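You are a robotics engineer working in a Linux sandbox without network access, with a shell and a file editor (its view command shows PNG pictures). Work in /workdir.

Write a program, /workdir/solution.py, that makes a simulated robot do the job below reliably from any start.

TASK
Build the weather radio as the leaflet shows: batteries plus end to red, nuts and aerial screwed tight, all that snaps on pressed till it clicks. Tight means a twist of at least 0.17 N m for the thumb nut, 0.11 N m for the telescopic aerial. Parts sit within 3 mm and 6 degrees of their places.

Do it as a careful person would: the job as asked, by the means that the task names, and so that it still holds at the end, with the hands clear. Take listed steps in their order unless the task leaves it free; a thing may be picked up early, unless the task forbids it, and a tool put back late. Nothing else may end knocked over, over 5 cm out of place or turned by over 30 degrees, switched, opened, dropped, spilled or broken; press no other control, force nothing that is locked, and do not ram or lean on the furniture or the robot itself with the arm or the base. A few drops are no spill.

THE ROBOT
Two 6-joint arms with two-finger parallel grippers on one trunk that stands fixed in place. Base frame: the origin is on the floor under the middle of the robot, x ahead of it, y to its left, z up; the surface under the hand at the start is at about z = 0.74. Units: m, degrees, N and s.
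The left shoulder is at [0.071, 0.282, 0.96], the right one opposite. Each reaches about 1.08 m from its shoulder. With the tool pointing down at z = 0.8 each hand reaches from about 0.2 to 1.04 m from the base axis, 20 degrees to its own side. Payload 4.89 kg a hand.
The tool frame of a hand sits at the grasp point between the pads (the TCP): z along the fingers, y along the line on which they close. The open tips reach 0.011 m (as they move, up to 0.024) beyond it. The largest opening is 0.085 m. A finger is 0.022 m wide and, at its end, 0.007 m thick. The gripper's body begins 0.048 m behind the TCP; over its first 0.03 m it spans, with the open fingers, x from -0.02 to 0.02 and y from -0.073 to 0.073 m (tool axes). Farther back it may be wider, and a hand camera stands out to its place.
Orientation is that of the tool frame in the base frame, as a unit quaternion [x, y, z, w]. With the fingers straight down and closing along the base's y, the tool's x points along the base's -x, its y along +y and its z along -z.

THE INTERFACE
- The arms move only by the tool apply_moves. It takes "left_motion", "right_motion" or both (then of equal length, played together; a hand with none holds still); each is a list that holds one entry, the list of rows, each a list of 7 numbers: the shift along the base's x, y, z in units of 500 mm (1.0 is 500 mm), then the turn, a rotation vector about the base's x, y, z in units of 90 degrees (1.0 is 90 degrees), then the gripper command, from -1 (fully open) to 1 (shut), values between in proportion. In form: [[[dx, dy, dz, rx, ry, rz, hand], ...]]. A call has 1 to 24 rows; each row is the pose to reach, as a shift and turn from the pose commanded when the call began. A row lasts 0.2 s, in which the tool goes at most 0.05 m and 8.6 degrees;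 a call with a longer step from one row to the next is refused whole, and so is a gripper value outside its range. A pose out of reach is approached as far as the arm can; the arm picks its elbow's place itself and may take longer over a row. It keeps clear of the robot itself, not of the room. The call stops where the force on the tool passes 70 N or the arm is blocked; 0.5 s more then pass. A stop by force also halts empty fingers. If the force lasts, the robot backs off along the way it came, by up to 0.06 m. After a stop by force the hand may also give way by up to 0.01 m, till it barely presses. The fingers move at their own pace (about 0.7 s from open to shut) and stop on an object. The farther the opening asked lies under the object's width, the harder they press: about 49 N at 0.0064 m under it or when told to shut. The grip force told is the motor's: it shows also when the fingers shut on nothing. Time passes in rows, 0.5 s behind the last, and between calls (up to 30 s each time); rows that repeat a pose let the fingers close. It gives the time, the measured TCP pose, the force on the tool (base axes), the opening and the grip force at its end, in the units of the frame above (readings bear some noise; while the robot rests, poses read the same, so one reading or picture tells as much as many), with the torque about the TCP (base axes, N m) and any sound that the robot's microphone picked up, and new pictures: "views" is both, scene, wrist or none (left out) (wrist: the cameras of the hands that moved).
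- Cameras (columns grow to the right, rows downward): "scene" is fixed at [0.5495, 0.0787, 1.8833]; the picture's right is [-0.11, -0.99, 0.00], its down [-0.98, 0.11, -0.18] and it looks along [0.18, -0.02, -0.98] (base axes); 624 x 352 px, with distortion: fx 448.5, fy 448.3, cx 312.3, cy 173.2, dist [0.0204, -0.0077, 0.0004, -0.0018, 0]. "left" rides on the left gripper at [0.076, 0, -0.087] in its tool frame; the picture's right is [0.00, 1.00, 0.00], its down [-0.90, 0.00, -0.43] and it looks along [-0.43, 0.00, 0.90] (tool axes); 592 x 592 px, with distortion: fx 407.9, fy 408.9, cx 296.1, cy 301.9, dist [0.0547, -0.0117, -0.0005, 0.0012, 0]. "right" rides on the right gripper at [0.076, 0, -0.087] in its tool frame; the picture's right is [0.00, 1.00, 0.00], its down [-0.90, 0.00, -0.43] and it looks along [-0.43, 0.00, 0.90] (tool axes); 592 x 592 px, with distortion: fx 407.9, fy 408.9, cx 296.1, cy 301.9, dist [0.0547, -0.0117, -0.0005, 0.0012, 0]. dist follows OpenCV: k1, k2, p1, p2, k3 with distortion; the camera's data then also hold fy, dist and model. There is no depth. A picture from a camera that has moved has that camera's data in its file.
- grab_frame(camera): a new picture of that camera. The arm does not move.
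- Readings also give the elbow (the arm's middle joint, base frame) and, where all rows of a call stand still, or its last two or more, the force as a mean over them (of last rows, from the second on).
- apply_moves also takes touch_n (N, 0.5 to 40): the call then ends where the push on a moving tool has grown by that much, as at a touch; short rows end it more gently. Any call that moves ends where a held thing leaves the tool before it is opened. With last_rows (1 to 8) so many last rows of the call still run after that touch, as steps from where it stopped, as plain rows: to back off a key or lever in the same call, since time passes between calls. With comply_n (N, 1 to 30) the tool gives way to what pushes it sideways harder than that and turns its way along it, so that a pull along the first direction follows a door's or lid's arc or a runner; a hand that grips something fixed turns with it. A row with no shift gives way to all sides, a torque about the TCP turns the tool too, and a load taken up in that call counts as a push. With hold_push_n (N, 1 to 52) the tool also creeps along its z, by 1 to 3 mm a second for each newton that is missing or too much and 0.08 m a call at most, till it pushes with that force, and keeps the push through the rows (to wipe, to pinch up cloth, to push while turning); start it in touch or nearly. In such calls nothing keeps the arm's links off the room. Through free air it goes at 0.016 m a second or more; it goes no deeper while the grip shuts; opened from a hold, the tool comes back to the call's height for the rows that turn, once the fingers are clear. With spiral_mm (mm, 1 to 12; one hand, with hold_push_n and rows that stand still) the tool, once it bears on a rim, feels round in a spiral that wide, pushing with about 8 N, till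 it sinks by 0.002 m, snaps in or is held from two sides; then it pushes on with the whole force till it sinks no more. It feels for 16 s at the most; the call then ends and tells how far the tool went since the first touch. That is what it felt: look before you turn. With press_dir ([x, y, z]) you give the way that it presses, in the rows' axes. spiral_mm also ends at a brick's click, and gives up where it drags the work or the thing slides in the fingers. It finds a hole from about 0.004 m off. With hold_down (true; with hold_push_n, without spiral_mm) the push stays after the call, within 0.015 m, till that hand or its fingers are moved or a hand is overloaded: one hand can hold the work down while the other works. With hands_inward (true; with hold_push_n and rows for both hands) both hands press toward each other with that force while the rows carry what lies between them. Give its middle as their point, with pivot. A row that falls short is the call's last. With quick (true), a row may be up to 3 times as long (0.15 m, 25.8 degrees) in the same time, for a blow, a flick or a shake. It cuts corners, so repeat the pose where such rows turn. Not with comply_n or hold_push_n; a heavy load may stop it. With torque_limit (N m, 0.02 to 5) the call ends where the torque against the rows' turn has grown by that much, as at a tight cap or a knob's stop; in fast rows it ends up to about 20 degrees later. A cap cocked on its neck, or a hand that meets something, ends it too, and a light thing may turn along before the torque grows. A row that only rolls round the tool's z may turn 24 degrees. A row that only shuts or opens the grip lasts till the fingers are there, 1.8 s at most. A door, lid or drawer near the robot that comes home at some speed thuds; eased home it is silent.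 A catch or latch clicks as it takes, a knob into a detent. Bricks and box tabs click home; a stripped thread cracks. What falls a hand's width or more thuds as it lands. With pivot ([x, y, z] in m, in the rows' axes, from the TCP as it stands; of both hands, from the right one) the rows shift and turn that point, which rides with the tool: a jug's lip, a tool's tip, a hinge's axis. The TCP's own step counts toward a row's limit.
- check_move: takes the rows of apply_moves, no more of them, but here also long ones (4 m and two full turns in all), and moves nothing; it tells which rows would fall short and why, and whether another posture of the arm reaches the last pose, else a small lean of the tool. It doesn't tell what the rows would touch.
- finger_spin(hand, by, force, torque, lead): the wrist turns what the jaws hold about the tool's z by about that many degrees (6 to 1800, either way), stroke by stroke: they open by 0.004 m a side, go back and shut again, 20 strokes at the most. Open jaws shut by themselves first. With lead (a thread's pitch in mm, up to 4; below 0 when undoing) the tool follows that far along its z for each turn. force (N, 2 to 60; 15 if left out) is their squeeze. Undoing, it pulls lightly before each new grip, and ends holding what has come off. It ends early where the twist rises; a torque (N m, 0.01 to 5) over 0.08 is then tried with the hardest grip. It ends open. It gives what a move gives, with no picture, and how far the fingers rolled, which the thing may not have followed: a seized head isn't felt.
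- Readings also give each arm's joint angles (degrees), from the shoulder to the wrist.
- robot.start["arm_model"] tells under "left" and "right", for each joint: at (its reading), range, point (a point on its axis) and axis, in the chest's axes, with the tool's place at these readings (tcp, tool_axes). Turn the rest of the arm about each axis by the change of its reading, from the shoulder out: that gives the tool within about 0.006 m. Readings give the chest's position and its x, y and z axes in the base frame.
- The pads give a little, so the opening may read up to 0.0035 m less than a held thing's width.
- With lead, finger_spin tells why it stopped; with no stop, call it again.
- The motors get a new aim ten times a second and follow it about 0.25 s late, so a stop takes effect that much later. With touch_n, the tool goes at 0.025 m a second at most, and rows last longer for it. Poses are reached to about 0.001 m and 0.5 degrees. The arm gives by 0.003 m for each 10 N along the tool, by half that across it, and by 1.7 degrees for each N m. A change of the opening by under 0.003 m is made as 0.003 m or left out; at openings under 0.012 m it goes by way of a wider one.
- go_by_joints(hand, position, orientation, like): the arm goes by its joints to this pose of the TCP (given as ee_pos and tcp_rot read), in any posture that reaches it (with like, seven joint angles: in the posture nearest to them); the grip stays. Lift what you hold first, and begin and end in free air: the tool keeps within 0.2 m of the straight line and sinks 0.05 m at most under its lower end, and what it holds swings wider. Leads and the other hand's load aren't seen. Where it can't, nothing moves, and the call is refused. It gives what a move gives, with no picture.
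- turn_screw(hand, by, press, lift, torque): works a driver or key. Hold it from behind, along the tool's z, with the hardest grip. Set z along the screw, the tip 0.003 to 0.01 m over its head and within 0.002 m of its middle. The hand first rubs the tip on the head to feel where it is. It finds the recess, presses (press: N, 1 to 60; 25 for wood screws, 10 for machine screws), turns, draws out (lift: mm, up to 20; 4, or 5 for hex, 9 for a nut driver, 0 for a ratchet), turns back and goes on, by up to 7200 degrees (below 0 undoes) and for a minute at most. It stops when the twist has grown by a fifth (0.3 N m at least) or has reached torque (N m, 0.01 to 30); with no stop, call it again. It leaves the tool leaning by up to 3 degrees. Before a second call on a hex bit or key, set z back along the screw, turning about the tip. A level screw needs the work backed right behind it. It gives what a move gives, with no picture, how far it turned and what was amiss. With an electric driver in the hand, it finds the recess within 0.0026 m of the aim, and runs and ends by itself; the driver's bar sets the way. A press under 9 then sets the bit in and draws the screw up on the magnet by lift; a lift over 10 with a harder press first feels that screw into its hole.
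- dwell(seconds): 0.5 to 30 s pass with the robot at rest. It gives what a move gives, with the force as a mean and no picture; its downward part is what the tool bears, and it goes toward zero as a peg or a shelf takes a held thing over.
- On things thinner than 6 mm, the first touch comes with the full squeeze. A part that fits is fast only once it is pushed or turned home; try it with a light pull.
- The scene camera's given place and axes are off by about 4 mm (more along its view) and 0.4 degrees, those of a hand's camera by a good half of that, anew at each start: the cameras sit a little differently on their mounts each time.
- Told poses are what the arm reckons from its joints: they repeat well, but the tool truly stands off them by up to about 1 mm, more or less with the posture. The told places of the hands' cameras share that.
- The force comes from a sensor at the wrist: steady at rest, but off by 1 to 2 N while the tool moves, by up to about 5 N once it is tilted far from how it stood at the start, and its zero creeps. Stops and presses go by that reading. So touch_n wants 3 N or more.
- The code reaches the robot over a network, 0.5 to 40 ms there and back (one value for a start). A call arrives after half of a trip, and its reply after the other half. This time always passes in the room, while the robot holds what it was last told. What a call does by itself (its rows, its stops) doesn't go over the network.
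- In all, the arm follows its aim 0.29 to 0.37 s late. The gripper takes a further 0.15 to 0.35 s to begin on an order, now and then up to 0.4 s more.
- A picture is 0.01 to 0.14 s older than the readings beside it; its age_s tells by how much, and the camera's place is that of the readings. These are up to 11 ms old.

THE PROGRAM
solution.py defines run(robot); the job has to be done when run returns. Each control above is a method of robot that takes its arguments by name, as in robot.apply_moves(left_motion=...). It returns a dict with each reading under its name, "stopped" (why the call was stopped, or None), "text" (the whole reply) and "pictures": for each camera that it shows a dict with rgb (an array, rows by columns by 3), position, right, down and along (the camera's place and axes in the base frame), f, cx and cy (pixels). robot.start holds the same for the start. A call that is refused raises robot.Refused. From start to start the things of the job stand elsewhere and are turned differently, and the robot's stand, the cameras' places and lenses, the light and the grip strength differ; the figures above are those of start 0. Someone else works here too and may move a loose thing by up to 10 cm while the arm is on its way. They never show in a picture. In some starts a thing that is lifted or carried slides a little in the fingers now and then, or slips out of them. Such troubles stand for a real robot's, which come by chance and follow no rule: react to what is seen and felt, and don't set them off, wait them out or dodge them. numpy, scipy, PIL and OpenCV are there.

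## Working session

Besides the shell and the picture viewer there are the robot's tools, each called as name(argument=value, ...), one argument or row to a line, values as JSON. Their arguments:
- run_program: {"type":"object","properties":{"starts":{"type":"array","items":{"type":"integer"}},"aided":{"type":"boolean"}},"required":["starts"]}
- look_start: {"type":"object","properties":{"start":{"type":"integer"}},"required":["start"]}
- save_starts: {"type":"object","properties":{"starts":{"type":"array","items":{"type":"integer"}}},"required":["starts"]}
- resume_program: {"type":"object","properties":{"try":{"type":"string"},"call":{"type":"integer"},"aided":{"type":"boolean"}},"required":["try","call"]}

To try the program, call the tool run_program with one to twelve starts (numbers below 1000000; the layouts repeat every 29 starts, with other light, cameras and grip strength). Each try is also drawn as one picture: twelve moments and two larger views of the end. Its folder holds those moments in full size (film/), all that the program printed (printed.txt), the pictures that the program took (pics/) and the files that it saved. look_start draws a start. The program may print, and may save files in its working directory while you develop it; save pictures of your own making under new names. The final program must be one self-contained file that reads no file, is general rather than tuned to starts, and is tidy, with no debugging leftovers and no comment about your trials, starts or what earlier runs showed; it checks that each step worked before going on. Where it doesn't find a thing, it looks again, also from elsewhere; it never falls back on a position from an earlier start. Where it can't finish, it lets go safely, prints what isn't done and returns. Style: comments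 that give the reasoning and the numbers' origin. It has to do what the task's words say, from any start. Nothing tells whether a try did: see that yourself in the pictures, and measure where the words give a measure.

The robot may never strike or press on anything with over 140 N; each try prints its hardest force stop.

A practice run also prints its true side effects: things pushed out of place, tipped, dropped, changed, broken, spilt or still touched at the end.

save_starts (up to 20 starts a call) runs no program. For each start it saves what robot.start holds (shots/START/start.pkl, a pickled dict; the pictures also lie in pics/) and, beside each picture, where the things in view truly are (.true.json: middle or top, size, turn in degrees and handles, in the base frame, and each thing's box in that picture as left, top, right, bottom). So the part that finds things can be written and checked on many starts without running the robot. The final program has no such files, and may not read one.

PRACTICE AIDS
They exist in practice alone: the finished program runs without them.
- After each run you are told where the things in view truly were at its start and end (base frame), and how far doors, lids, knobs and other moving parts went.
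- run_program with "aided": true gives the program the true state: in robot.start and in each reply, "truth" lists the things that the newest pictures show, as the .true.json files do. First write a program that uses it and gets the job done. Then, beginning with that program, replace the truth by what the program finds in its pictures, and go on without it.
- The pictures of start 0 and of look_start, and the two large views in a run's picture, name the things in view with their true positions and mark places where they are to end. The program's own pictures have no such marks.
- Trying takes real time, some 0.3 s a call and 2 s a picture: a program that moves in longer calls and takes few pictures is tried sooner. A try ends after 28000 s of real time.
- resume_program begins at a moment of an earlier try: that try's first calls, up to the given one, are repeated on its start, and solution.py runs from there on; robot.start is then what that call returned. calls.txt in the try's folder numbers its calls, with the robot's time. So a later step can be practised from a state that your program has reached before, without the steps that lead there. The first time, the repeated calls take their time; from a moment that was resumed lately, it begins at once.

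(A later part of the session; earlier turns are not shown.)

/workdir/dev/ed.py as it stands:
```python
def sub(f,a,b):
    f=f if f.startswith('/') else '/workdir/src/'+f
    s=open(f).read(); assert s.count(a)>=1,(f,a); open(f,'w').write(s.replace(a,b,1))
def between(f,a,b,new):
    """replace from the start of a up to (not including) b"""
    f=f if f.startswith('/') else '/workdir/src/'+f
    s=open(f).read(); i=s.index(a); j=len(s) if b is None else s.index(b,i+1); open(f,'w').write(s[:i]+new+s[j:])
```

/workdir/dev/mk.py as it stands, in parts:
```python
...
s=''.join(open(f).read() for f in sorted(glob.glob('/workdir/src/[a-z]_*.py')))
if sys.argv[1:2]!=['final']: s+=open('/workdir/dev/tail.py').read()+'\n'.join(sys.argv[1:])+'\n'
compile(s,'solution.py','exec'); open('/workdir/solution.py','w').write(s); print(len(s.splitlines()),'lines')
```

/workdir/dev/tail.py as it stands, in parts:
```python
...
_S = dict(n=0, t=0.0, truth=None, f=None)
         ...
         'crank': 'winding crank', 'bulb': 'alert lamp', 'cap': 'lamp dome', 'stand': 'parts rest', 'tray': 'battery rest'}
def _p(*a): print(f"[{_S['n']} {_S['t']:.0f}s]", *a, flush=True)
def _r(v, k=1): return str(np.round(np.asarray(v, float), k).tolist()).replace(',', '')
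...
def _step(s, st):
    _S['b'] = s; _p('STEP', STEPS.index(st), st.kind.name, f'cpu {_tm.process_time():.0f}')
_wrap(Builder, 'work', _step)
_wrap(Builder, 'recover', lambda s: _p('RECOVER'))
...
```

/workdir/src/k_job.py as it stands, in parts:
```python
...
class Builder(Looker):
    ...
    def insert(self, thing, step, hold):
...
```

run_program(
  starts=[87,88,90,92,93,95],
  aided=true,
)

```text
start 87: the program ran to its end; ended at 466 s after 271 calls; force stops 0; side effects: none; picture: runs/020_start87/film.png
truly, at the start (base frame, m): radio chassis middle [0.815, 0.045, 0.769], turned -90.0 degrees; loudspeaker middle [0.684, 0.011, 0.756], turned -25.0 degrees; dynamo middle [0.741, -0.285, 0.766], turned 19.0 degrees; tuner board middle [0.684, 0.426, 0.76], turned 171.0 degrees; radio panel middle [0.875, 0.357, 0.754], turned 72.0 degrees; ferrite rod middle [0.714, -0.365, 0.748], turned 44.0 degrees; radio battery middle [0.953, 0.077, 0.753], turned -106.0 degrees; radio battery middle [0.677, 0.078, 0.753], turned 178.0 degrees; radio battery middle [0.884, -0.364, 0.753], turned 33.0 degrees; battery lid middle [0.945, -0.215, 0.752], turned 0.0 degrees; thumb nut middle [0.616, -0.004, 0.748], turned -154.0 degrees; thumb nut middle [0.734, -0.2, 0.748], turned 36.0 degrees; telescopic aerial middle [0.664, -0.248, 0.815], turned -80.0 degrees; small knob middle [0.954, -0.028, 0.749], turned -105.0 degrees; small knob middle [0.95, 0.171, 0.749], turned -15.0 degrees; tuning knob middle [0.612, 0.112, 0.749], turned 38.0 degrees
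truly, at the end (base frame, m): radio chassis middle [0.815, 0.045, 0.769], turned -90.0 degrees; loudspeaker middle [0.84, 0.136, 0.762], turned -99.0 degrees; dynamo middle [0.851, 0.026, 0.772], turned 0.0 degrees; tuner board middle [0.768, 0.093, 0.778], turned -90.0 degrees; radio panel middle [0.875, 0.357, 0.754], turned 72.0 degrees; ferrite rod middle [0.68, 0.299, 0.748], turned 0.0 degrees; radio battery middle [0.953, 0.077, 0.753], turned -106.0 degrees; radio battery middle [0.677, 0.078, 0.753], turned 178.0 degrees; radio battery middle [0.884, -0.364, 0.753], turned 33.0 degrees; battery lid middle [0.945, -0.215, 0.752], turned 0.0 degrees; thumb nut middle [0.616, -0.004, 0.748], turned -154.0 degrees; thumb nut middle [0.734, -0.2, 0.748], turned 36.0 degrees; telescopic aerial middle [0.664, -0.248, 0.815], turned -80.0 degrees; small knob middle [0.954, -0.028, 0.749], turned -105.0 degrees; small knob middle [0.95, 0.171, 0.749], turned -15.0 degrees; tuning knob middle [0.612, 0.112, 0.749], turned 38.0 degrees
421s]   sight share 0.23 [-2.1 -0.1 -4.4][0.0 -4.4 -0.1]  TRUE-me [0.0 0.0 -1.0] yaw 0.0 tilt 34 z [0.8, 0.821]
[242 421s]   sight share 0.23 [-3.3 0.0 -3.6][0.0 -7.7 0.0]  TRUE-me [0.0 0.0 -1.0] yaw 0.0 tilt 34 z [0.8, 0.821]
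[242 421s]   sight share 0.14 [3.6 -0.1 0.0][-0.0 -5.7 0.3]  TRUE-me [0.0 0.0 -1.0] yaw 0.0 tilt 34 z [0.8, 0.821]
Trouble: the ferrite rod has shifted in the fingers.
[242 421s] RECOVER
[242 421s]  put_down l lean 0 w 16 open 38 cost 0.0 at [0.68 0.299 0.767]
[246 428s]   sight share 0.79 [-0.1 -0.1 -0.5][-0.0 -0.3 -0.3]  TRUE-me [0.0 0.0 -1.0] yaw 0.0 tilt 34 z [0.765, 0.787]
[248 432s]     l apply_ {'touch_n': 4} at [680.2 298.7 768.9] F [-0.1 -0.9 0.5] tz -0.01 w 0.0151 | touch
[250 435s] STEP 3 ferrite rod cpu 29
[250 435s]  take ferrite rod l lean 0 w 16 open 38 cost 0.0 at [0.68 0.299 0.769]
[252 437s]   refit ferrite rod 1 share 0.87 [0.2 0.5 -0.0][0.0 0.0 -0.2]  TRUE-me [-0.0 -0.0 -1.0] yaw 0.0 tilt 34 z [0.737, 0.758]
[254 440s]   refit ferrite rod 2 share 0.82 [-0.1 0.2 -0.0][0.0 0.0 0.0]  TRUE-me [-0.0 -0.0 -1.0] yaw 0.0 tilt 34 z [0.737, 0.758]
[256 444s]   gripped 15.1 F [-0.1 -0.7 -0.1]
[257 445s]   sight share 0.81 [-1.0 0.8 2.0][0.0 1.3 0.2]  TRUE-me [-0.0 1.0 -2.0] yaw 0.0 tilt 33 z [0.737, 0.758]
[258 446s]  insert ferrite rod l lean 0 w 16 open 24 cost 0.4 at [0.848 0.078 0.786]
[262 451s]   sight share 0.31 [-0.2 0.0 0.0][0.0 -0.5 -0.1]  TRUE-me [0.0 1.0 -2.0] yaw 0.0 tilt 33 z [0.799, 0.821]
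[262 451s]   sight share 0.09 [-0.2 0.0 0.2][-0.0 -0.4 -0.1]  TRUE-me [0.0 1.0 -2.0] yaw 0.0 tilt 33 z [0.799, 0.821]
[262 451s]   sight share 0.04 [0.1 0.0 0.2][0.0 0.2 -0.0]  TRUE-me [0.0 1.0 -2.0] yaw 0.0 tilt 33 z [0.799, 0.821]
[262 451s]   sight share 0.29 [-2.3 -0.0 -4.1][0.0 -4.2 -0.1]  TRUE-me [0.0 1.0 -2.0] yaw 0.0 tilt 33 z [0.799, 0.821]
[262 451s]   sight share 0.27 [-3.1 0.1 -3.4][-0.0 -8.1 -0.1]  TRUE-me [0.0 1.0 -2.0] yaw 0.0 tilt 33 z [0.799, 0.821]
[262 451s]   sight share 0.08 [0.2 -0.1 0.0][-0.1 -0.6 0.2]  TRUE-me [0.0 1.0 -2.0] yaw 0.0 tilt 33 z [0.799, 0.821]
Trouble: the ferrite rod has shifted in the fingers.
[262 451s] RECOVER
[262 451s]  put_down l lean 0 w 16 open 38 cost 0.0 at [0.68 0.299 0.767]
[266 456s]   sight share 0.83 [0.2 0.0 0.3][-0.0 -0.3 -0.1]  TRUE-me [-0.0 0.0 -2.0] yaw 0.0 tilt 34 z [0.765, 0.787]
[268 460s]     l apply_ {'touch_n': 4} at [679.9 299.0 769.4] F [-0.8 -1.0 0.8] tz 0.02 w 0.0151 | touch
Not done: ferrite rod, battery, battery, battery, panel, lid
[271 466s] END cpu 30

start 88: the program ran to its end; ended at 489 s after 298 calls; force stops 0; side effects: none; picture: runs/020_start88/film.png
truly, at the start (base frame, m): radio chassis middle [0.908, 0.037, 0.769], turned 92.0 degrees; loudspeaker middle [0.726, -0.133, 0.756], turned -87.0 degrees; dynamo middle [0.65, -0.354, 0.766], turned -14.0 degrees; tuner board middle [0.745, 0.282, 0.76], turned -91.0 degrees; radio panel middle [0.903, 0.398, 0.754], turned -10.0 degrees; ferrite rod middle [0.719, 0.108, 0.748], turned 38.0 degrees; radio battery middle [0.779, 0.037, 0.753], turned 88.0 degrees; radio battery middle [0.646, 0.015, 0.753], turned 91.0 degrees; radio battery middle [0.844, -0.393, 0.753], turned 132.0 degrees; battery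 lid middle [1.027, -0.305, 0.752], turned 143.0 degrees; thumb nut middle [0.677, 0.323, 0.748], turned -12.0 degrees; thumb nut middle [0.787, 0.094, 0.748], turned 153.0 degrees; telescopic aerial middle [0.64, -0.27, 0.815], turned -88.0 degrees; small knob middle [0.649, 0.122, 0.749], turned 55.0 degrees; small knob middle [0.691, 0.189, 0.749], turned 53.0 degrees; tuning knob middle [0.708, -0.009, 0.749], turned 60.0 degrees
truly, at the end (base frame, m): radio chassis middle [0.851, 0.096, 0.769], turned 81.0 degrees; loudspeaker middle [0.814, 0.011, 0.762], turned -13.0 degrees; dynamo middle [0.819, 0.122, 0.772], turned -98.0 degrees; tuner board middle [0.889, 0.042, 0.778], turned 81.0 degrees; radio panel middle [0.903, 0.398, 0.754], turned -10.0 degrees; ferrite rod middle [0.721, 0.243, 0.748], turned 0.0 degrees; radio battery middle [0.646, 0.185, 0.753], turned 150.0 degrees; radio battery middle [0.646, 0.015, 0.753], turned 91.0 degrees; radio battery middle [0.844, -0.393, 0.753], turned 132.0 degrees; battery lid middle [1.027, -0.305, 0.752], turned 143.0 degrees; thumb nut middle [0.677, 0.323, 0.748], turned -12.0 degrees; thumb nut middle [0.736, 0.411, 0.748], turned 129.0 degrees; telescopic aerial middle [0.64, -0.27, 0.815], turned -88.0 degrees; small knob middle [0.649, 0.122, 0.749], turned 55.0 degrees; small knob middle [0.691, 0.189, 0.749], turned 53.0 degrees; tuning knob middle [0.708, -0.009, 0.749], turned 60.0 degrees
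   sight share 0.19 [-3.2 0.2 -3.4][-0.0 -2.0 -0.1]  TRUE-me [-0.0 0.0 1.0] yaw -8.0 tilt 34 z [0.801, 0.823]
[269 446s]   sight share 0.17 [-3.0 0.1 -3.1][-0.1 -3.9 -0.2]  TRUE-me [-0.0 0.0 1.0] yaw -8.0 tilt 34 z [0.801, 0.823]
[269 446s]   sight share 0.19 [3.6 0.0 2.6][-0.1 -2.7 0.3]  TRUE-me [-0.0 0.0 1.0] yaw -8.0 tilt 34 z [0.801, 0.823]
Trouble: the ferrite rod has shifted in the fingers.
[269 446s] RECOVER
[269 446s]  put_down l lean 0 w 16 open 38 cost 0.0 at [0.722 0.243 0.767]
[273 450s]   sight share 0.80 [0.1 0.3 -0.1][0.0 0.0 0.2]  TRUE-me [0.0 0.0 1.0] yaw 0.0 tilt 35 z [0.768, 0.79]
[275 454s]     l apply_ {'touch_n': 4} at [722.0 243.1 765.9] F [1.4 -0.1 1.3] tz 0.0 w 0.0152 | touch
[277 457s] STEP 3 ferrite rod cpu 31
[277 457s]  take ferrite rod l lean 0 w 16 open 38 cost 0.0 at [0.722 0.243 0.766]
[279 459s]   refit ferrite rod 1 share 0.94 [0.4 0.3 -0.0][-0.0 0.0 -0.1]  TRUE-me [-0.0 -0.0 2.0] yaw 0.0 tilt 34 z [0.737, 0.758]
[281 462s]   refit ferrite rod 2 share 0.93 [0.1 0.0 0.0][0.0 -0.0 0.0]  TRUE-me [-0.0 -0.0 2.0] yaw 0.0 tilt 34 z [0.737, 0.758]
[283 466s]   gripped 15.2 F [0.5 -0.4 1.9]
[284 466s]   sight share 0.89 [1.1 0.9 -1.5][0.0 0.9 0.1]  TRUE-me [-1.0 0.0 2.0] yaw 0.0 tilt 35 z [0.737, 0.759]
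[285 468s]  insert ferrite rod l lean 0 w 16 open 24 cost 0.4 at [0.812 0.067 0.786]
[289 474s]   sight share 0.21 [-0.2 -0.1 -0.3][-0.0 -1.0 -0.2]  TRUE-me [-1.0 0.0 1.0] yaw -9.0 tilt 35 z [0.802, 0.825]
[289 474s]   sight share 0.09 [-0.4 -0.0 -0.1][-0.0 -0.4 -0.2]  TRUE-me [-1.0 0.0 1.0] yaw -9.0 tilt 35 z [0.802, 0.825]
[289 474s]   sight share 0.06 [0.1 0.0 0.1][0.0 0.3 0.0]  TRUE-me [-1.0 0.0 1.0] yaw -9.0 tilt 35 z [0.802, 0.825]
[289 474s]   sight share 0.18 [-3.4 0.0 -3.5][0.0 -2.3 -0.1]  TRUE-me [-1.0 0.0 1.0] yaw -9.0 tilt 35 z [0.802, 0.825]
[289 474s]   sight share 0.20 [-3.2 0.0 -3.1][-0.0 -4.4 -0.1]  TRUE-me [-1.0 0.0 1.0] yaw -9.0 tilt 35 z [0.802, 0.825]
[289 474s]   sight share 0.14 [3.2 0.0 2.4][0.0 -0.1 -0.0]  TRUE-me [-1.0 0.0 1.0] yaw -9.0 tilt 35 z [0.802, 0.825]
Trouble: the ferrite rod has shifted in the fingers.
[289 474s] RECOVER
[289 474s]  put_down l lean 0 w 16 open 38 cost 0.0 at [0.722 0.243 0.767]
[293 479s]   sight share 0.86 [0.1 -0.0 -0.5][-0.0 0.1 -0.1]  TRUE-me [-1.0 0.0 2.0] yaw 0.0 tilt 35 z [0.768, 0.79]
[295 483s]     l apply_ {'touch_n': 4} at [722.5 243.7 765.5] F [0.4 -1.2 1.9] tz -0.03 w 0.0152 | touch
Not done: ferrite rod, battery, battery, battery, panel, lid
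[298 489s] END cpu 31

start 90: the program ran to its end; ended at 488 s after 247 calls; force stops 0; side effects: none; picture: runs/020_start90/film.png
truly, at the start (base frame, m): radio chassis middle [0.788, 0.007, 0.769], turned -83.0 degrees; loudspeaker middle [0.942, -0.42, 0.756], turned -158.0 degrees; dynamo middle [0.728, -0.364, 0.766], turned 24.0 degrees; tuner board middle [0.741, 0.301, 0.76], turned -88.0 degrees; radio panel middle [0.912, 0.35, 0.754], turned -6.0 degrees; ferrite rod middle [0.619, -0.176, 0.748], turned -147.0 degrees; radio battery middle [0.947, -0.076, 0.753], turned -16.0 degrees; radio battery middle [0.737, -0.272, 0.753], turned 38.0 degrees; radio battery middle [0.843, -0.395, 0.753], turned -47.0 degrees; battery lid middle [0.962, -0.229, 0.752], turned 11.0 degrees; thumb nut middle [0.643, 0.056, 0.748], turned -33.0 degrees; thumb nut middle [0.634, -0.099, 0.748], turned 29.0 degrees; telescopic aerial middle [0.626, -0.329, 0.815], turned -92.0 degrees; small knob middle [0.653, 0.304, 0.749], turned -176.0 degrees; small knob middle [0.771, -0.192, 0.749], turned 22.0 degrees; tuning knob middle [0.621, -0.013, 0.749], turned -124.0 degrees
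truly, at the end (base frame, m): radio chassis middle [0.789, 0.009, 0.769], turned -84.0 degrees; dynamo middle [0.826, -0.007, 0.772], turned 6.0 degrees; tuner board middle [0.738, 0.052, 0.778], turned -84.0 degrees; radio panel middle [0.785, 0.046, 0.796], turned -84.0 degrees; radio battery middle [0.842, -0.088, 0.767], turned -85.0 degrees; radio battery middle [0.756, -0.097, 0.767], turned -84.0 degrees; radio battery middle [0.799, -0.092, 0.767], turned -84.0 degrees; battery lid middle [0.799, -0.092, 0.789], turned 96.0 degrees; thumb nut middle [0.643, 0.056, 0.748], turned -33.0 degrees; thumb nut middle [0.634, -0.099, 0.748], turned 29.0 degrees; telescopic aerial middle [0.626, -0.332, 0.815], turned -92.0 degrees; small knob middle [0.653, 0.304, 0.749], turned -176.0 degrees; small knob middle [0.771, -0.192, 0.749], turned 22.0 degrees; tuning knob middle [0.621, -0.013, 0.749], turned -124.0 degrees; winding crank middle [0.65, 0.243, 0.749], turned -55.0 degrees; alert lamp middle [0.72, -0.2, 0.747], turned -101.0 degrees
.0 0.0 -0.4] 
[210 406s]     l apply_ {'touch_n': 4} at [803.6 47.5 835.1] F [-0.1 0.6 -1.6] tz 0.01 w 0.0118 | touch
[211 407s]     l apply_ {'hold_push_n': 6} at [804.0 47.8 822.3] F [1.1 0.5 -1.5] tz 0.07 w 0.0118 | 
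[212 425s]     l apply_ {'hold_push_n': 8, 'spiral_mm': 3} at [807.5 48.5 819.7] F [-4.0 11.2 6.6] tz -0.39 w 0.0126 | the left tool went since the first touch: [0.0034, 0.001, -0.001]
[214 427s]   eased z 820.7 F [-1.7 8.2 1.2]
[214 427s]   lowered True [1.1 4.0 0.3][-0.6 1.4 0.2] F [-1.0 8.6 -0.7] 
[217 432s]   refit chassis 1 share 0.48 [1.5 1.5 -0.0][0.0 0.0 -1.0] 
[217 432s]   inspect panel share 0.81 [1.4 1.1 0.3][-0.1 0.3 0.4]  TRUE-me [1.0 -1.0 -0.0] yaw -84.0 tilt 0 z [0.782, 0.81]
[217 432s] STEP 8 lid cpu 26
[217 432s]  take lid r lean 15 w 50 open 72 cost 0.3 at [0.959 -0.229 0.774]
[220 442s]   refit lid 1 share 0.87 [0.8 0.1 -0.0][-0.0 0.0 0.3]  TRUE-me [0.0 -0.0 0.0] yaw 11.0 tilt 0 z [0.74, 0.764]
[222 446s]   refit lid 2 share 0.85 [0.3 -0.0 -0.0][-0.0 0.0 -0.0]  TRUE-me [-0.0 -0.0 0.0] yaw 11.0 tilt 0 z [0.74, 0.764]
[224 450s]   gripped 50.0 F [0.0 -0.3 1.9]
[225 451s]   sight share 0.96 [-0.1 -0.1 -0.3][-0.1 0.5 0.2]  TRUE-me [-0.0 -1.0 0.0] yaw 11.0 tilt 0 z [0.74, 0.764]
[226 452s]  insert lid r lean 15 w 50 open 72 cost 0.3 at [0.798 -0.094 0.812]
[229 457s]   sight share 0.84 [-0.1 -0.1 -0.1][-0.1 -0.1 -0.0]  TRUE-me [0.0 -1.0 -0.0] yaw 95.0 tilt 0 z [0.823, 0.848]
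[229 457s]   refit chassis 1 share 0.41 [0.8 1.1 -0.0][-0.0 -0.0 0.2] 
[232 462s]     r apply_ {'touch_n': 4} at [798.7 -92.9 815.6] F [-0.9 -0.3 0.4] tz -0.05 w 0.05 | touch
[233 464s]     r apply_ {'hold_push_n': 20} at [799.3 -93.7 813.3] F [-6.3 -1.3 19.6] tz 0.13 w 0.05 | 
[235 466s]   eased z 814.1 F [-0.6 0.4 1.5]
[235 466s]   lowered True [0.7 0.0 1.9][0.1 -0.2 0.2] F [-1.4 0.6 1.3] 
[238 470s]   refit chassis 1 share 0.68 [0.3 -0.3 -0.0][-0.0 -0.0 0.5] 
[238 470s]   inspect lid share 1.00 [0.3 -0.8 1.7][-0.3 1.7 -0.3]  TRUE-me [-1.0 -1.0 2.0] yaw 96.0 tilt 2 z [0.778, 0.805]
[238 470s]  approach lid r lean 0 w 0 open 0 cost 0.0 at [0.8 -0.091 0.834]
[240 475s]   refit chassis 1 share 0.76 [0.5 -1.5 0.0][0.0 -0.0 -0.4] 
[242 478s]     r apply_ {'touch_n': 4} at [799.2 -92.2 826.4] F [-0.2 -0.3 0.6] tz 0.0 w 0.0 | touch
[242 478s]   top high 0.2 z 826.4
[243 480s]     r apply_ {'hold_push_n': 15} at [799.3 -92.2 824.6] F [-3.5 -1.1 14.1] tz 0.02 w 0.0 | heard: snap
[245 482s]   eased z 824.6 F [1.3 1.1 0.9]
The radio is built.
[247 488s] END cpu 27

start 92: the program ran to its end; ended at 318 s after 159 calls; force stops 0; side effects: none; picture: runs/020_start92/film.png
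truly, at the start (base frame, m): radio chassis middle [0.79, -0.024, 0.769], turned -92.0 degrees; loudspeaker middle [0.706, -0.24, 0.756], turned 90.0 degrees; dynamo middle [0.96, -0.111, 0.766], turned 149.0 degrees; tuner board middle [0.703, 0.284, 0.76], turned -5.0 degrees; radio panel middle [0.918, 0.309, 0.754], turned -110.0 degrees; ferrite rod middle [0.627, -0.084, 0.748], turned 84.0 degrees; radio battery middle [0.754, -0.365, 0.753], turned -60.0 degrees; radio battery middle [1.045, -0.292, 0.753], turned -69.0 degrees; radio battery middle [0.869, -0.253, 0.758], turned 101.0 degrees; battery lid middle [0.949, -0.247, 0.752], turned 6.0 degrees; thumb nut middle [0.66, -0.077, 0.748], turned 67.0 degrees; thumb nut middle [0.728, -0.302, 0.748], turned -162.0 degrees; telescopic aerial middle [0.637, -0.371, 0.815], turned -85.0 degrees; small knob middle [0.643, 0.141, 0.749], turned -174.0 degrees; small knob middle [0.763, -0.255, 0.749], turned 111.0 degrees; tuning knob middle [0.668, 0.057, 0.749], turned 179.0 degrees
truly, at the end (base frame, m): radio chassis middle [0.79, -0.024, 0.769], turned -92.0 degrees; loudspeaker middle [0.819, 0.065, 0.762], turned 176.0 degrees; dynamo middle [0.824, -0.045, 0.772], turned 88.0 degrees; tuner board middle [0.747, 0.026, 0.778], turned -92.0 degrees; radio panel middle [0.918, 0.309, 0.754], turned -110.0 degrees; ferrite rod middle [0.825, 0.01, 0.767], turned 178.0 degrees; radio battery middle [0.754, -0.365, 0.753], turned -60.0 degrees; radio battery middle [0.743, -0.123, 0.767], turned -93.0 degrees; radio battery middle [0.869, -0.253, 0.758], turned 101.0 degrees; battery lid middle [0.949, -0.247, 0.752], turned 6.0 degrees; thumb nut middle [0.728, -0.302, 0.748], turned -162.0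 degrees; telescopic aerial middle [0.637, -0.371, 0.815], turned -85.0 degrees; small knob middle [0.643, 0.141, 0.749], turned -174.0 degrees; small knob middle [0.763, -0.255, 0.749], turned 111.0 degrees; lamp dome middle [0.697, 0.164, 0.753], turned 171.0 degrees; parts rest middle [0.632, -0.313, 0.75], turned -85.0 degrees
 0.9][-0.0 -0.4 0.1]  TRUE-me [-0.0 1.0 0.0] yaw -93.0 tilt 16 z [0.797, 0.828]
[144 282s]   sight share 0.21 [1.6 0.0 -1.8][-0.0 7.1 0.1]  TRUE-me [-0.0 1.0 0.0] yaw -93.0 tilt 16 z [0.797, 0.828]
[144 282s]   sight share 0.52 [-2.3 0.2 -3.4][-0.0 2.3 0.1]  TRUE-me [-0.0 1.0 0.0] yaw -93.0 tilt 16 z [0.797, 0.828]
[144 282s]   sight share 0.38 [-2.2 0.1 -0.5][-0.0 -3.8 0.1]  TRUE-me [-0.0 1.0 0.0] yaw -93.0 tilt 16 z [0.797, 0.828]
[144 282s]   sight share 0.52 [5.0 0.1 1.2][-0.0 15.0 0.2]  TRUE-me [-0.0 1.0 0.0] yaw -93.0 tilt 16 z [0.797, 0.828]
[144 282s]   refit chassis 1 share 0.64 [0.2 0.5 -0.0][0.0 0.0 -0.3] 
[146 285s]     r apply_ {'touch_n': 6} at [742.4 -119.7 805.4] F [-0.2 -0.7 -0.9] tz 0.01 w 0.0253 | touch
[147 287s]     r apply_ {'hold_push_n': 17} at [743.0 -120.2 787.7] F [-1.4 -3.4 10.4] tz 0.03 w 0.0253 | 
[148 288s]   eased z 787.7 F [1.9 -1.2 1.0]
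[148 288s]   lowered True [0.3 0.1 1.0][0.1 -0.0 0.1] F [2.0 -1.7 0.2] 
[151 292s]   refit chassis 1 share 0.61 [-0.8 -0.4 -0.0][0.0 0.0 0.2] 
[151 292s]   inspect battery share 0.94 [0.2 0.3 1.1][-0.0 1.4 -0.4]  TRUE-me [-0.0 1.0 1.0] yaw -93.0 tilt 15 z [0.753, 0.784]
[151 292s]  approach battery r lean 0 w 0 open 0 cost 0.0 at [0.742 -0.124 0.812]
[153 296s]   refit chassis 1 share 0.60 [1.5 0.5 0.0][0.0 -0.0 -0.2] 
[155 299s]     r apply_ {'touch_n': 4} at [743.8 -123.0 805.5] F [0.4 0.3 0.4] tz 0.0 w 0.0 | touch
[155 299s]   top high 1.5 z 805.5
[156 301s]     r apply_ {'hold_push_n': 15} at [744.8 -122.9 803.7] F [-2.7 -2.0 15.7] tz 0.02 w 0.0 | heard: snap
[157 302s]   eased z 804.0 F [0.1 -0.2 0.6]
[158 303s] STEP 5 battery cpu 27
Trouble: no hand can bring the battery to its place.
[158 303s] RECOVER
[158 303s] STEP 5 battery cpu 29
Trouble: no hand can bring the battery to its place.
[158 303s] RECOVER
[158 303s] STEP 5 battery cpu 30
Trouble: no hand can bring the battery to its place.
[158 303s] RECOVER
[158 303s] STEP 5 battery cpu 32
Trouble: no hand can bring the battery to its place.
[158 303s] RECOVER
[158 303s] STEP 5 battery cpu 33
Trouble: no hand can bring the battery to its place.
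[158 303s] RECOVER
[158 303s] STEP 5 battery cpu 35
Trouble: no hand can bring the battery to its place.
[158 303s] RECOVER
[158 303s] STEP 5 battery cpu 36
Trouble: no hand can bring the battery to its place.
[158 303s] RECOVER
[158 303s] STEP 5 battery cpu 38
Trouble: no hand can bring the battery to its place.
[158 303s] RECOVER
Not done: battery, battery, panel, lid
[159 318s] END cpu 39

start 93: the program ran to its end; ended at 768 s after 435 calls; force stops 0; side effects: none; picture: runs/020_start93/film.png
truly, at the start (base frame, m): radio chassis middle [0.865, 0.095, 0.769], turned -90.0 degrees; loudspeaker middle [1.022, -0.179, 0.756], turned -16.0 degrees; dynamo middle [0.787, -0.193, 0.766], turned -145.0 degrees; tuner board middle [0.796, 0.378, 0.76], turned -104.0 degrees; radio panel middle [0.955, 0.378, 0.754], turned -79.0 degrees; ferrite rod middle [0.817, -0.302, 0.748], turned -2.0 degrees; radio battery middle [0.949, -0.188, 0.753], turned -69.0 degrees; radio battery middle [0.876, -0.137, 0.758], turned 1.0 degrees; radio battery middle [1.011, -0.278, 0.753], turned -159.0 degrees; battery lid middle [1.022, -0.034, 0.752], turned 171.0 degrees; thumb nut middle [0.74, 0.109, 0.748], turned -132.0 degrees; thumb nut middle [0.744, 0.043, 0.748], turned 138.0 degrees; telescopic aerial middle [0.689, -0.273, 0.815], turned -88.0 degrees; small knob middle [0.689, 0.263, 0.749], turned 2.0 degrees; small knob middle [0.694, -0.035, 0.749], turned -155.0 degrees; tuning knob middle [0.665, 0.107, 0.749], turned 40.0 degrees
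truly, at the end (base frame, m): radio chassis middle [0.858, 0.097, 0.769], turned -107.0 degrees; dynamo middle [0.887, 0.067, 0.772], turned -108.0 degrees; tuner board middle [0.829, 0.157, 0.778], turned -108.0 degrees; radio panel middle [0.871, 0.134, 0.796], turned -107.0 degrees; radio battery middle [0.869, -0.013, 0.767], turned -108.0 degrees; radio battery middle [0.787, 0.013, 0.767], turned -109.0 degrees; radio battery middle [0.828, 0.0, 0.767], turned -109.0 degrees; battery lid middle [0.833, 0.002, 0.794], turned 72.0 degrees; thumb nut middle [0.74, 0.109, 0.748], turned -132.0 degrees; thumb nut middle [0.701, 0.033, 0.748], turned 139.0 degrees; telescopic aerial middle [0.689, -0.273, 0.815], turned -88.0 degrees; small knob middle [0.689, 0.263, 0.749], turned 2.0 degrees; small knob middle [0.694, -0.035, 0.749], turned -155.0 degrees; tuning knob middle [0.665, 0.107, 0.749], turned 40.0 degrees; winding crank middle [0.737, 0.271, 0.749], turned 85.0 degrees; alert lamp middle [0.797, -0.263, 0.747], turned 28.0 degrees
ch
[399 712s]   top high 4.8 z 830.5
[400 714s]     r apply_ {'hold_push_n': 15} at [828.5 0.8 830.5] F [-3.6 -2.2 14.8] tz 0.01 w 0.0 | 
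[401 716s]     r apply_ {'hold_push_n': 25} at [828.6 0.8 830.4] F [-6.5 -3.3 25.2] tz 0.01 w 0.0 | 
[402 718s]     r apply_ {'hold_push_n': 35} at [828.7 0.9 830.4] F [-8.6 -4.4 34.0] tz -0.02 w 0.0 | 
[403 720s]     r apply_ {'hold_push_n': 45} at [828.8 0.9 830.3] F [-8.7 -3.8 43.7] tz -0.02 w 0.0 | 
[404 722s]     r apply_ {'hold_push_n': 52} at [828.9 0.9 830.3] F [-10.4 -5.0 52.0] tz -0.01 w 0.0 | 
[407 724s]   eased z 830.7 F [0.0 0.0 1.1]
Trouble: the lid does not click.
[408 726s] RECOVER
[408 726s] STEP 8 lid cpu 33
[408 726s]  approach lid r lean 0 w 0 open 0 cost 0.0 at [0.828 0.0 0.834]
[410 727s]   refit chassis 1 share 0.83 [0.2 0.3 0.0][-0.0 0.0 -0.0] 
[412 731s]     r apply_ {'touch_n': 4} at [828.3 1.0 830.6] F [-0.3 -0.3 1.9] tz 0.03 w 0.0 | touch
[412 731s]   top high 4.9 z 830.6
[413 733s]     r apply_ {'hold_push_n': 15} at [828.3 1.0 830.6] F [-4.3 -2.1 14.8] tz 0.03 w 0.0 | 
[414 734s]     r apply_ {'hold_push_n': 25} at [828.3 1.0 830.5] F [-6.6 -3.5 25.2] tz 0.03 w 0.0 | 
[415 736s]     r apply_ {'hold_push_n': 35} at [828.4 1.0 830.5] F [-9.5 -4.6 33.7] tz 0.01 w 0.0 | 
[416 738s]     r apply_ {'hold_push_n': 45} at [828.5 1.0 830.4] F [-11.9 -6.0 44.0] tz 0.07 w 0.0 | 
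[417 740s]     r apply_ {'hold_push_n': 52} at [828.6 1.0 830.4] F [-14.0 -7.2 52.7] tz 0.08 w 0.0 | 
[420 743s]   eased z 830.7 F [0.2 0.6 0.6]
Trouble: the lid does not click.
[421 744s] RECOVER
[421 744s] STEP 8 lid cpu 33
[421 744s]  approach lid r lean 0 w 0 open 0 cost 0.0 at [0.828 0.001 0.834]
[423 746s]   refit chassis 1 share 0.81 [0.0 -0.0 0.0][-0.0 0.0 -0.1] 
[425 749s]     r apply_ {'touch_n': 4} at [828.1 0.7 830.7] F [-0.2 -0.1 1.4] tz 0.03 w 0.0 | touch
[425 749s]   top high 5.0 z 830.7
[426 751s]     r apply_ {'hold_push_n': 15} at [828.3 0.8 830.6] F [-3.6 -2.4 16.1] tz 0.04 w 0.0 | 
[427 753s]     r apply_ {'hold_push_n': 25} at [828.3 0.8 830.6] F [-5.8 -3.0 24.8] tz 0.03 w 0.0 | 
[428 755s]     r apply_ {'hold_push_n': 35} at [828.2 0.7 830.5] F [-5.5 -2.2 35.6] tz 0.07 w 0.0 | 
[429 757s]     r apply_ {'hold_push_n': 45} at [828.4 0.7 830.5] F [-7.2 -3.3 43.9] tz 0.07 w 0.0 | 
[430 759s]     r apply_ {'hold_push_n': 52} at [828.5 0.8 830.5] F [-7.9 -5.5 52.4] tz 0.12 w 0.0 | 
[433 761s]   eased z 830.6 F [-0.6 -0.5 0.6]
Trouble: the lid does not click.
[434 763s] RECOVER
Not done: lid
[435 768s] END cpu 33

start 95: the program ran to its end; ended at 449 s after 233 calls; force stops 0; side effects: none; picture: runs/020_start95/film.png
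truly, at the start (base frame, m): radio chassis middle [0.815, -0.105, 0.769], turned -90.0 degrees; loudspeaker middle [0.608, -0.5, 0.756], turned -65.0 degrees; dynamo middle [0.73, -0.3, 0.766], turned 86.0 degrees; tuner board middle [0.709, 0.138, 0.76], turned -57.0 degrees; radio panel middle [0.909, 0.252, 0.754], turned -1.0 degrees; ferrite rod middle [0.632, -0.232, 0.748], turned -44.0 degrees; radio battery middle [0.709, -0.469, 0.753], turned -177.0 degrees; radio battery middle [0.768, -0.306, 0.753], turned 96.0 degrees; radio battery middle [0.757, -0.354, 0.755], turned 33.0 degrees; battery lid middle [1.098, -0.417, 0.752], turned -123.0 degrees; thumb nut middle [0.94, -0.101, 0.748], turned 57.0 degrees; thumb nut middle [0.65, -0.089, 0.748], turned 59.0 degrees; telescopic aerial middle [0.641, -0.413, 0.815], turned -92.0 degrees; small knob middle [0.621, 0.075, 0.749], turned -165.0 degrees; small knob middle [0.97, -0.05, 0.749], turned 88.0 degrees; tuning knob middle [0.898, 0.102, 0.749], turned 150.0 degrees
truly, at the end (base frame, m): radio chassis middle [0.815, -0.105, 0.769], turned -90.0 degrees; tuner board middle [0.769, -0.057, 0.778], turned -90.0 degrees; radio panel middle [0.814, -0.066, 0.796], turned -90.0 degrees; radio battery middle [0.772, -0.206, 0.768], turned -90.0 degrees; radio battery middle [0.815, -0.206, 0.767], turned -90.0 degrees; radio battery middle [0.858, -0.206, 0.767], turned -90.0 degrees; battery lid middle [1.098, -0.417, 0.752], turned -123.0 degrees; thumb nut middle [0.94, -0.101, 0.748], turned 57.0 degrees; telescopic aerial middle [0.641, -0.413, 0.815], turned -92.0 degrees; small knob middle [0.621, 0.075, 0.749], turned -165.0 degrees; small knob middle [0.97, -0.05, 0.749], turned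 88.0 degrees; tuning knob middle [0.898, 0.102, 0.749], turned 150.0 degrees; alert lamp middle [0.654, -0.148, 0.747], turned 145.0 degrees; parts rest middle [0.643, -0.355, 0.75], turned -92.0 degrees
0.04 w 0.0125 | the right tool went since the first touch: [0.0009, -0.0002, -0.0138]; stopped in row 6 (right hand): it sank and bears again, or is held from two sides; the commanded pose is now the measured one
[221 423s]   eased z 821.8 F [-0.2 -0.2 1.0]
[221 423s]   lowered False [-0.0 1.0 2.1][0.3 1.8 0.3] F [0.2 -0.2 -0.4] 
[224 427s]   sight share 0.57 [0.5 -0.2 -0.6][-1.0 -0.1 0.1]  TRUE-me [1.0 -0.0 -1.0] yaw -90.0 tilt 1 z [0.823, 0.857]
[224 427s]   SLID [0.5 -0.2 -0.6][-1.0 -0.1 0.1]  TRUE-me [1.0 -0.0 -1.0] yaw -90.0 tilt 1 z [0.823, 0.857]
[224 427s]   refit chassis 1 share 0.47 [-0.2 0.5 0.0][0.0 -0.0 -0.0] 
[227 432s]     r apply_ {'touch_n': 4} at [835.5 -66.4 822.3] F [1.2 0.2 -1.5] tz 0.05 w 0.012 | touch
[228 434s]     r apply_ {'hold_push_n': 6} at [835.4 -66.4 820.8] F [4.6 0.8 2.8] tz 0.2 w 0.012 | 
[229 434s]   eased z 820.7 F [3.3 1.0 1.5]
[229 434s]   lowered True [0.5 0.5 1.2][0.3 -0.4 -0.1] F [3.9 1.0 0.3] 
[232 439s]   refit chassis 1 share 0.56 [0.6 -1.4 0.0][-0.0 0.0 -0.0] 
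[232 439s]   inspect panel share 0.80 [-0.8 0.1 0.5][0.1 -0.1 0.3]  TRUE-me [-0.0 1.0 0.0] yaw -90.0 tilt 0 z [0.782, 0.81]
[232 439s] STEP 8 lid cpu 29
[232 439s]  take lid r lean 30 w 75 open 85 cost 2.1 at [1.051 -0.387 0.76]
Trouble: the right hand has no free way.
[232 439s] RECOVER
[232 439s] STEP 8 lid cpu 29
[232 439s]  take lid r lean 30 w 75 open 85 cost 2.1 at [1.051 -0.387 0.76]
Trouble: the right hand has no free way.
[232 439s] RECOVER
[232 439s] STEP 8 lid cpu 30
[232 439s]  take lid r lean 30 w 75 open 85 cost 2.1 at [1.051 -0.387 0.76]
Trouble: the right hand has no free way.
[232 439s] RECOVER
[232 439s] STEP 8 lid cpu 30
[232 439s]  take lid r lean 30 w 75 open 85 cost 2.1 at [1.051 -0.387 0.76]
Trouble: the right hand has no free way.
[232 439s] RECOVER
[232 439s] STEP 8 lid cpu 31
[232 439s]  take lid r lean 30 w 75 open 85 cost 2.1 at [1.051 -0.387 0.76]
Trouble: the right hand has no free way.
[232 439s] RECOVER
[232 439s] STEP 8 lid cpu 31
[232 439s]  take lid r lean 30 w 75 open 85 cost 2.1 at [1.051 -0.387 0.76]
Trouble: the right hand has no free way.
[232 439s] RECOVER
[232 439s] STEP 8 lid cpu 32
[232 439s]  take lid r lean 30 w 75 open 85 cost 2.1 at [1.051 -0.387 0.76]
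Trouble: the right hand has no free way.
[232 439s] RECOVER
[232 439s] STEP 8 lid cpu 32
[232 439s]  take lid r lean 30 w 75 open 85 cost 2.1 at [1.051 -0.387 0.76]
Trouble: the right hand has no free way.
[232 439s] RECOVER
Not done: lid
[233 449s] END cpu 33
```

```bash
cd /workdir && python - <<'E'
import sys; sys.path.insert(0,'dev')
from ed import *
sub('/workdir/dev/tail.py','''def _p(*a): print(f"[{_S['n']} {_S['t']:.0f}s]", *a, flush=True)''','''import builtins as _bi
def _p(*a):
    with open('dev.txt', 'a') as f: _bi.print(f"[{_S['n']}]", *a, file=f)
def print(*a):
    _p(*a)
    if not str(a[0]).startswith('Trouble'): _bi.print(*a)''')
sub('/workdir/dev/tail.py',"f'cpu {_tm.process_time():.0f}')\n_wrap(Builder, 'work'","f\"cpu {_tm.process_time():.0f} t {_S['t']:.0f}\")\n_wrap(Builder, 'work'")
E
for s in 87 88 90 92 93 95; do echo == $s; grep -E 'find chassis|lowered|inspect|top high|SLID|snap|pop' runs/020_start$s/printed.txt | sed -E 's/ +TRUE.*//; s/ [0-9]+s\]/]/; s/apply_ //; s/ tz .*\|//' | cut -c1-110 | head -42; done
```

```text
== 87
[20]   find chassis 0.32 [0.815 0.046 0.768]
[51]   lowered True [-1.2 -0.2 0.7][0.2 -0.0 0.2] F [-0.3 -0.4 0.6] 
[54]   inspect dynamo share 0.77 [-0.4 -0.3 0.3][1.8 -0.2 0.2]
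[72]   lowered True [-0.4 -0.2 0.3][-0.0 -0.0 0.2] F [-0.6 -0.5 1.3] 
[75]   inspect loudspeaker share 0.88 [-1.4 0.4 0.5][-0.3 -0.3 0.0]
[105]   lowered True [-0.1 -0.0 -0.1][0.4 0.1 0.1] F [0.4 0.0 1.3] 
[108]   inspect tuner board share 0.78 [0.0 -0.6 -0.4][0.4 0.2 0.0]
== 88
[20]   find chassis 0.30 [0.911 0.036 0.769]
[94]   lowered True [0.2 0.2 1.2][-0.1 -0.2 0.4] F [-0.1 0.4 0.3] 
[97]   inspect dynamo share 0.78 [-0.1 2.1 1.1][-0.0 0.2 0.8]
[114]   lowered True [-0.2 -0.3 0.1][0.1 0.0 0.2] F [-0.5 0.2 0.8] 
[117]   inspect loudspeaker share 0.89 [-0.6 -0.7 1.4][0.6 -0.3 -0.1]
[135]   lowered True [2.1 -0.7 -0.0][0.4 0.3 -0.1] F [1.2 -1.0 2.7] 
[138]   inspect tuner board share 0.83 [-0.2 0.3 -0.5][0.3 -0.0 -0.1]
== 90
[20]   find chassis 0.35 [0.786 0.006 0.768]
[51]   lowered True [-1.0 0.2 0.0][0.1 0.3 0.7] F [-0.1 -0.7 1.6] 
[54]   inspect dynamo share 0.79 [-0.3 -0.5 -0.3][0.5 0.1 0.6]
[71]   lowered True [-0.8 0.0 0.3][0.0 0.3 0.3] F [0.2 0.2 0.5] 
[74]   inspect loudspeaker share 0.87 [-0.5 0.7 1.0][-0.4 0.3 0.0]
[87]   SLID [0.1 -0.5 0.1][-0.1 -1.0 -0.0]
[92]   lowered True [-0.3 -0.5 -0.6][0.3 0.1 0.5] F [0.0 -0.1 0.6] 
[95]   inspect tuner board share 0.69 [0.4 0.3 -1.1][-0.1 -0.5 0.2]
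[115]   SLID [-2.5 -0.0 2.4][0.0 0.2 0.1]
[122]   lowered False [-0.9 1.0 2.2][-0.5 0.0 1.0] F [-0.6 -0.8 1.8] 
[125]   SLID [-0.9 0.1 -0.4][0.1 7.1 0.3]
[131]   lowered True [-1.5 0.4 0.5][3.2 -0.3 -0.5] F [-1.0 -1.1 2.0] 
[134]   inspect ferrite rod share 0.42 [0.7 2.5 -1.2][0.6 0.0 0.9]
[150]     r {'hold_push_n': 17} at [756.1 -100.0 784.9] F [-2.7 -5.6 13.8] heard: snap
[151]   lowered True [0.7 0.6 -0.0][0.6 -0.3 -0.1] F [1.1 -3.9 1.5] heard: snap
[154]   inspect battery share 0.78 [-0.0 0.3 0.3][-0.1 5.8 0.2]
[170]     r {'hold_push_n': 17} at [799.0 -94.7 784.6] F [0.8 -4.8 6.4] heard: snap
[172]   lowered True [0.8 0.8 -0.4][0.2 -0.2 0.0] F [3.1 -3.6 0.0] heard: snap
[175]   inspect battery share 0.80 [0.4 0.1 -0.2][-0.0 5.6 0.1]
[191]     r {'hold_push_n': 17} at [841.1 -85.5 787.0] F [-0.4 -2.0 9.6] heard: snap
[192]   lowered True [-0.0 0.7 0.0][0.4 -0.2 -0.4] F [4.6 -0.8 1.5] heard: snap
[195]   inspect battery share 0.82 [0.6 -0.1 0.3][-0.0 5.5 -0.6]
[214]   lowered True [1.1 4.0 0.3][-0.6 1.4 0.2] F [-1.0 8.6 -0.7] 
[217]   inspect panel share 0.81 [1.4 1.1 0.3][-0.1 0.3 0.4]
[235]   lowered True [0.7 0.0 1.9][0.1 -0.2 0.2] F [-1.4 0.6 1.3] 
[238]   inspect lid share 1.00 [0.3 -0.8 1.7][-0.3 1.7 -0.3]
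[242]   top high 0.2 z 826.4
[243]     r {'hold_push_n': 15} at [799.3 -92.2 824.6] F [-3.5 -1.1 14.1] heard: snap
== 92
[20]   find chassis 0.32 [0.788 -0.025 0.768]
[52]   lowered True [-0.7 -0.2 -0.2][-0.3 -0.0 -0.0] F [-0.1 0.6 0.9] 
[55]   inspect dynamo share 0.78 [-0.5 -1.6 0.3][0.1 0.0 0.4]
[73]   lowered True [-0.1 0.5 0.6][0.1 0.1 0.0] F [0.1 0.1 0.7] 
[76]   inspect loudspeaker share 0.87 [-0.3 0.2 0.5][-0.2 0.3 0.0]
[94]   lowered True [0.2 0.1 -0.0][0.2 0.0 0.1] F [0.3 -0.1 1.0] 
[97]   inspect tuner board share 0.77 [0.4 0.6 -0.7][-0.3 -0.3 -0.0]
[128]   lowered True [0.3 -0.6 -0.5][0.2 -0.1 -0.1] F [0.8 -1.4 0.4] 
[131]   inspect ferrite rod share 0.50 [-0.5 -0.8 1.1][2.1 0.1 -0.5]
[148]   lowered True [0.3 0.1 1.0][0.1 -0.0 0.1] F [2.0 -1.7 0.2] 
[151]   inspect battery share 0.94 [0.2 0.3 1.1][-0.0 1.4 -0.4]
[155]   top high 1.5 z 805.5
[156]     r {'hold_push_n': 15} at [744.8 -122.9 803.7] F [-2.7 -2.0 15.7] heard: snap
== 93
[20]   find chassis 0.31 [0.865 0.093 0.768]
[86]   lowered True [0.7 0.3 1.2][0.3 -0.7 -0.8] F [-1.0 1.2 1.0] 
[89]   inspect dynamo share 0.83 [0.1 -0.9 0.3][0.3 -0.5 -0.6]
[124]   lowered True [-2.3 -1.3 0.9][-0.4 0.1 1.1] F [0.0 0.6 1.1] 
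[127]   inspect loudspeaker share 0.89 [0.3 0.2 1.3][0.6 0.7 0.0]
[144]   lowered True [-0.2 0.1 1.0][-0.3 -0.2 0.1] F [0.2 0.2 -0.3] 
[147]   inspect tuner board share 0.78 [-0.1 -0.7 -0.2][0.6 0.0 0.1]
[177]   SLID [-0.6 0.1 0.9][0.0 -1.4 -0.0]
[182]   lowered True [-0.5 0.2 0.6][-0.0 -0.1 -0.1] F [-0.1 -0.3 1.5] 
[185]   inspect ferrite rod share 0.47 [-0.2 0.5 0.7][12.6 0.0 -0.7]
[202]   lowered True [1.6 -0.9 5.7][2.7 -3.1 -1.9] F [-0.1 -0.4 1.7] 
[205]   inspect battery share 0.83 [1.3 -0.4 6.5][6.4 1.6 -1.8]
[209]   top high 8.4 z 812.3
[210]     r {'hold_push_n': 15} at [787.4 12.5 804.3] F [-2.1 -3.1 13.7] heard: snap
[229]     r {'hold_push_n': 17, 'spiral_mm': 3} at [825.6 -0.9 787.2] F [0.8 -0.4 1.7] the right tool went sin
[229]   lowered True [-0.2 -1.7 0.9][4.3 -6.8 -1.9] F [0.8 -0.4 1.7] heard: snap
[232]   inspect battery share 0.91 [1.8 -0.1 0.8][-0.0 0.9 -1.6]
[267]     r {'hold_push_n': 17} at [868.7 -13.6 785.2] F [-4.9 -2.7 5.8] heard: snap
[268]   lowered True [0.7 0.3 1.1][0.1 -0.2 0.0] F [-3.8 -2.5 1.8] heard: snap
[271]   inspect battery share 0.81 [1.5 0.2 1.2][-0.1 0.8 -0.2]
[289]   lowered True [0.4 0.4 0.9][0.0 -0.1 -0.3] F [-0.4 0.3 -0.8] 
[292]   inspect panel share 0.71 [-1.4 0.1 0.6][0.3 -0.2 -0.2]
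[326]   lowered True [0.2 0.6 5.7][0.0 -0.1 -0.6] F [0.5 -0.7 1.7] 
[329]   inspect lid share 0.96 [0.1 -0.3 5.4][1.8 0.5 0.2]
[333]   top high 5.2 z 830.8
[346]   top high 5.2 z 830.8
[359]   top high 5.1 z 830.7
[372]   top high 5.1 z 830.7
[385]   top high 5.0 z 830.6
[399]   top high 4.8 z 830.5
[412]   top high 4.9 z 830.6
[425]   top high 5.0 z 830.7
== 95
[20]   find chassis 0.36 [0.815 -0.105 0.768]
[51]   lowered True [0.3 -0.2 -0.6][-0.2 0.1 -0.3] F [-0.1 0.2 0.8] 
[54]   inspect dynamo share 0.73 [0.9 -1.0 0.7][0.6 0.1 -0.2]
[74]   lowered True [0.2 -0.3 0.5][-0.0 0.2 0.1] F [-0.1 0.0 -0.6] 
[77]   inspect loudspeaker share 0.86 [0.4 -0.2 0.6][-0.1 0.1 0.0]
[95]   lowered True [0.2 0.2 0.1][0.3 0.2 -0.1] F [0.3 -0.3 -0.1] 
[98]   inspect tuner board share 0.71 [0.3 0.4 -0.8][-0.1 -0.5 -0.0]
[117]   lowered True [0.0 -0.1 1.0][-0.2 -0.2 -0.1] F [0.4 -0.2 -0.7] 
[120]   inspect ferrite rod share 0.36 [0.7 -0.3 0.1][-0.4 0.0 0.4]
[136]     r {} at [772.0 -206.5 786.0] F [-0.9 -2.3 -0.9] heard: snap
[136]   lowered True [1.0 -0.2 1.3][0.1 -0.1 -0.0] F [-0.9 -2.3 -0.9] heard: snap
[139]   inspect battery share 0.81 [1.8 0.3 2.2][-0.2 -0.5 0.2]
[151]   SLID [-1.9 -0.1 2.3][-0.0 -1.6 0.0]
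[155]     r {'hold_push_n': 17} at [815.0 -206.4 784.9] F [-4.5 -1.0 14.2] heard: snap
[156]   lowered True [0.2 0.1 -2.1][-0.0 0.2 0.0] F [0.4 0.0 0.4] heard: snap
[159]   inspect battery share 0.81 [1.9 0.4 1.2][0.1 -1.2 0.4]
[179]     r {'hold_push_n': 17} at [857.8 -207.3 784.5] F [-2.3 -1.9 14.7] heard: snap
[181]   lowered True [0.0 0.3 -0.2][0.0 -0.2 0.1] F [3.5 -1.3 -1.6] heard: snap
[184]   inspect battery share 0.79 [-0.2 -0.2 0.9][-0.1 5.2 0.4]
[199]   SLID [0.0 0.0 2.7][0.2 3.9 0.0]
[215]   SLID [0.6 -0.1 -0.2][-0.2 0.6 0.0]
[221]   lowered False [-0.0 1.0 2.1][0.3 1.8 0.3] F [0.2 -0.2 -0.4] 
[224]   SLID [0.5 -0.2 -0.6][-1.0 -0.1 0.1]
[229]   lowered True [0.5 0.5 1.2][0.3 -0.4 -0.1] F [3.9 1.0 0.3] 
[232]   inspect panel share 0.80 [-0.8 0.1 0.5][0.1 -0.1 0.3]
```

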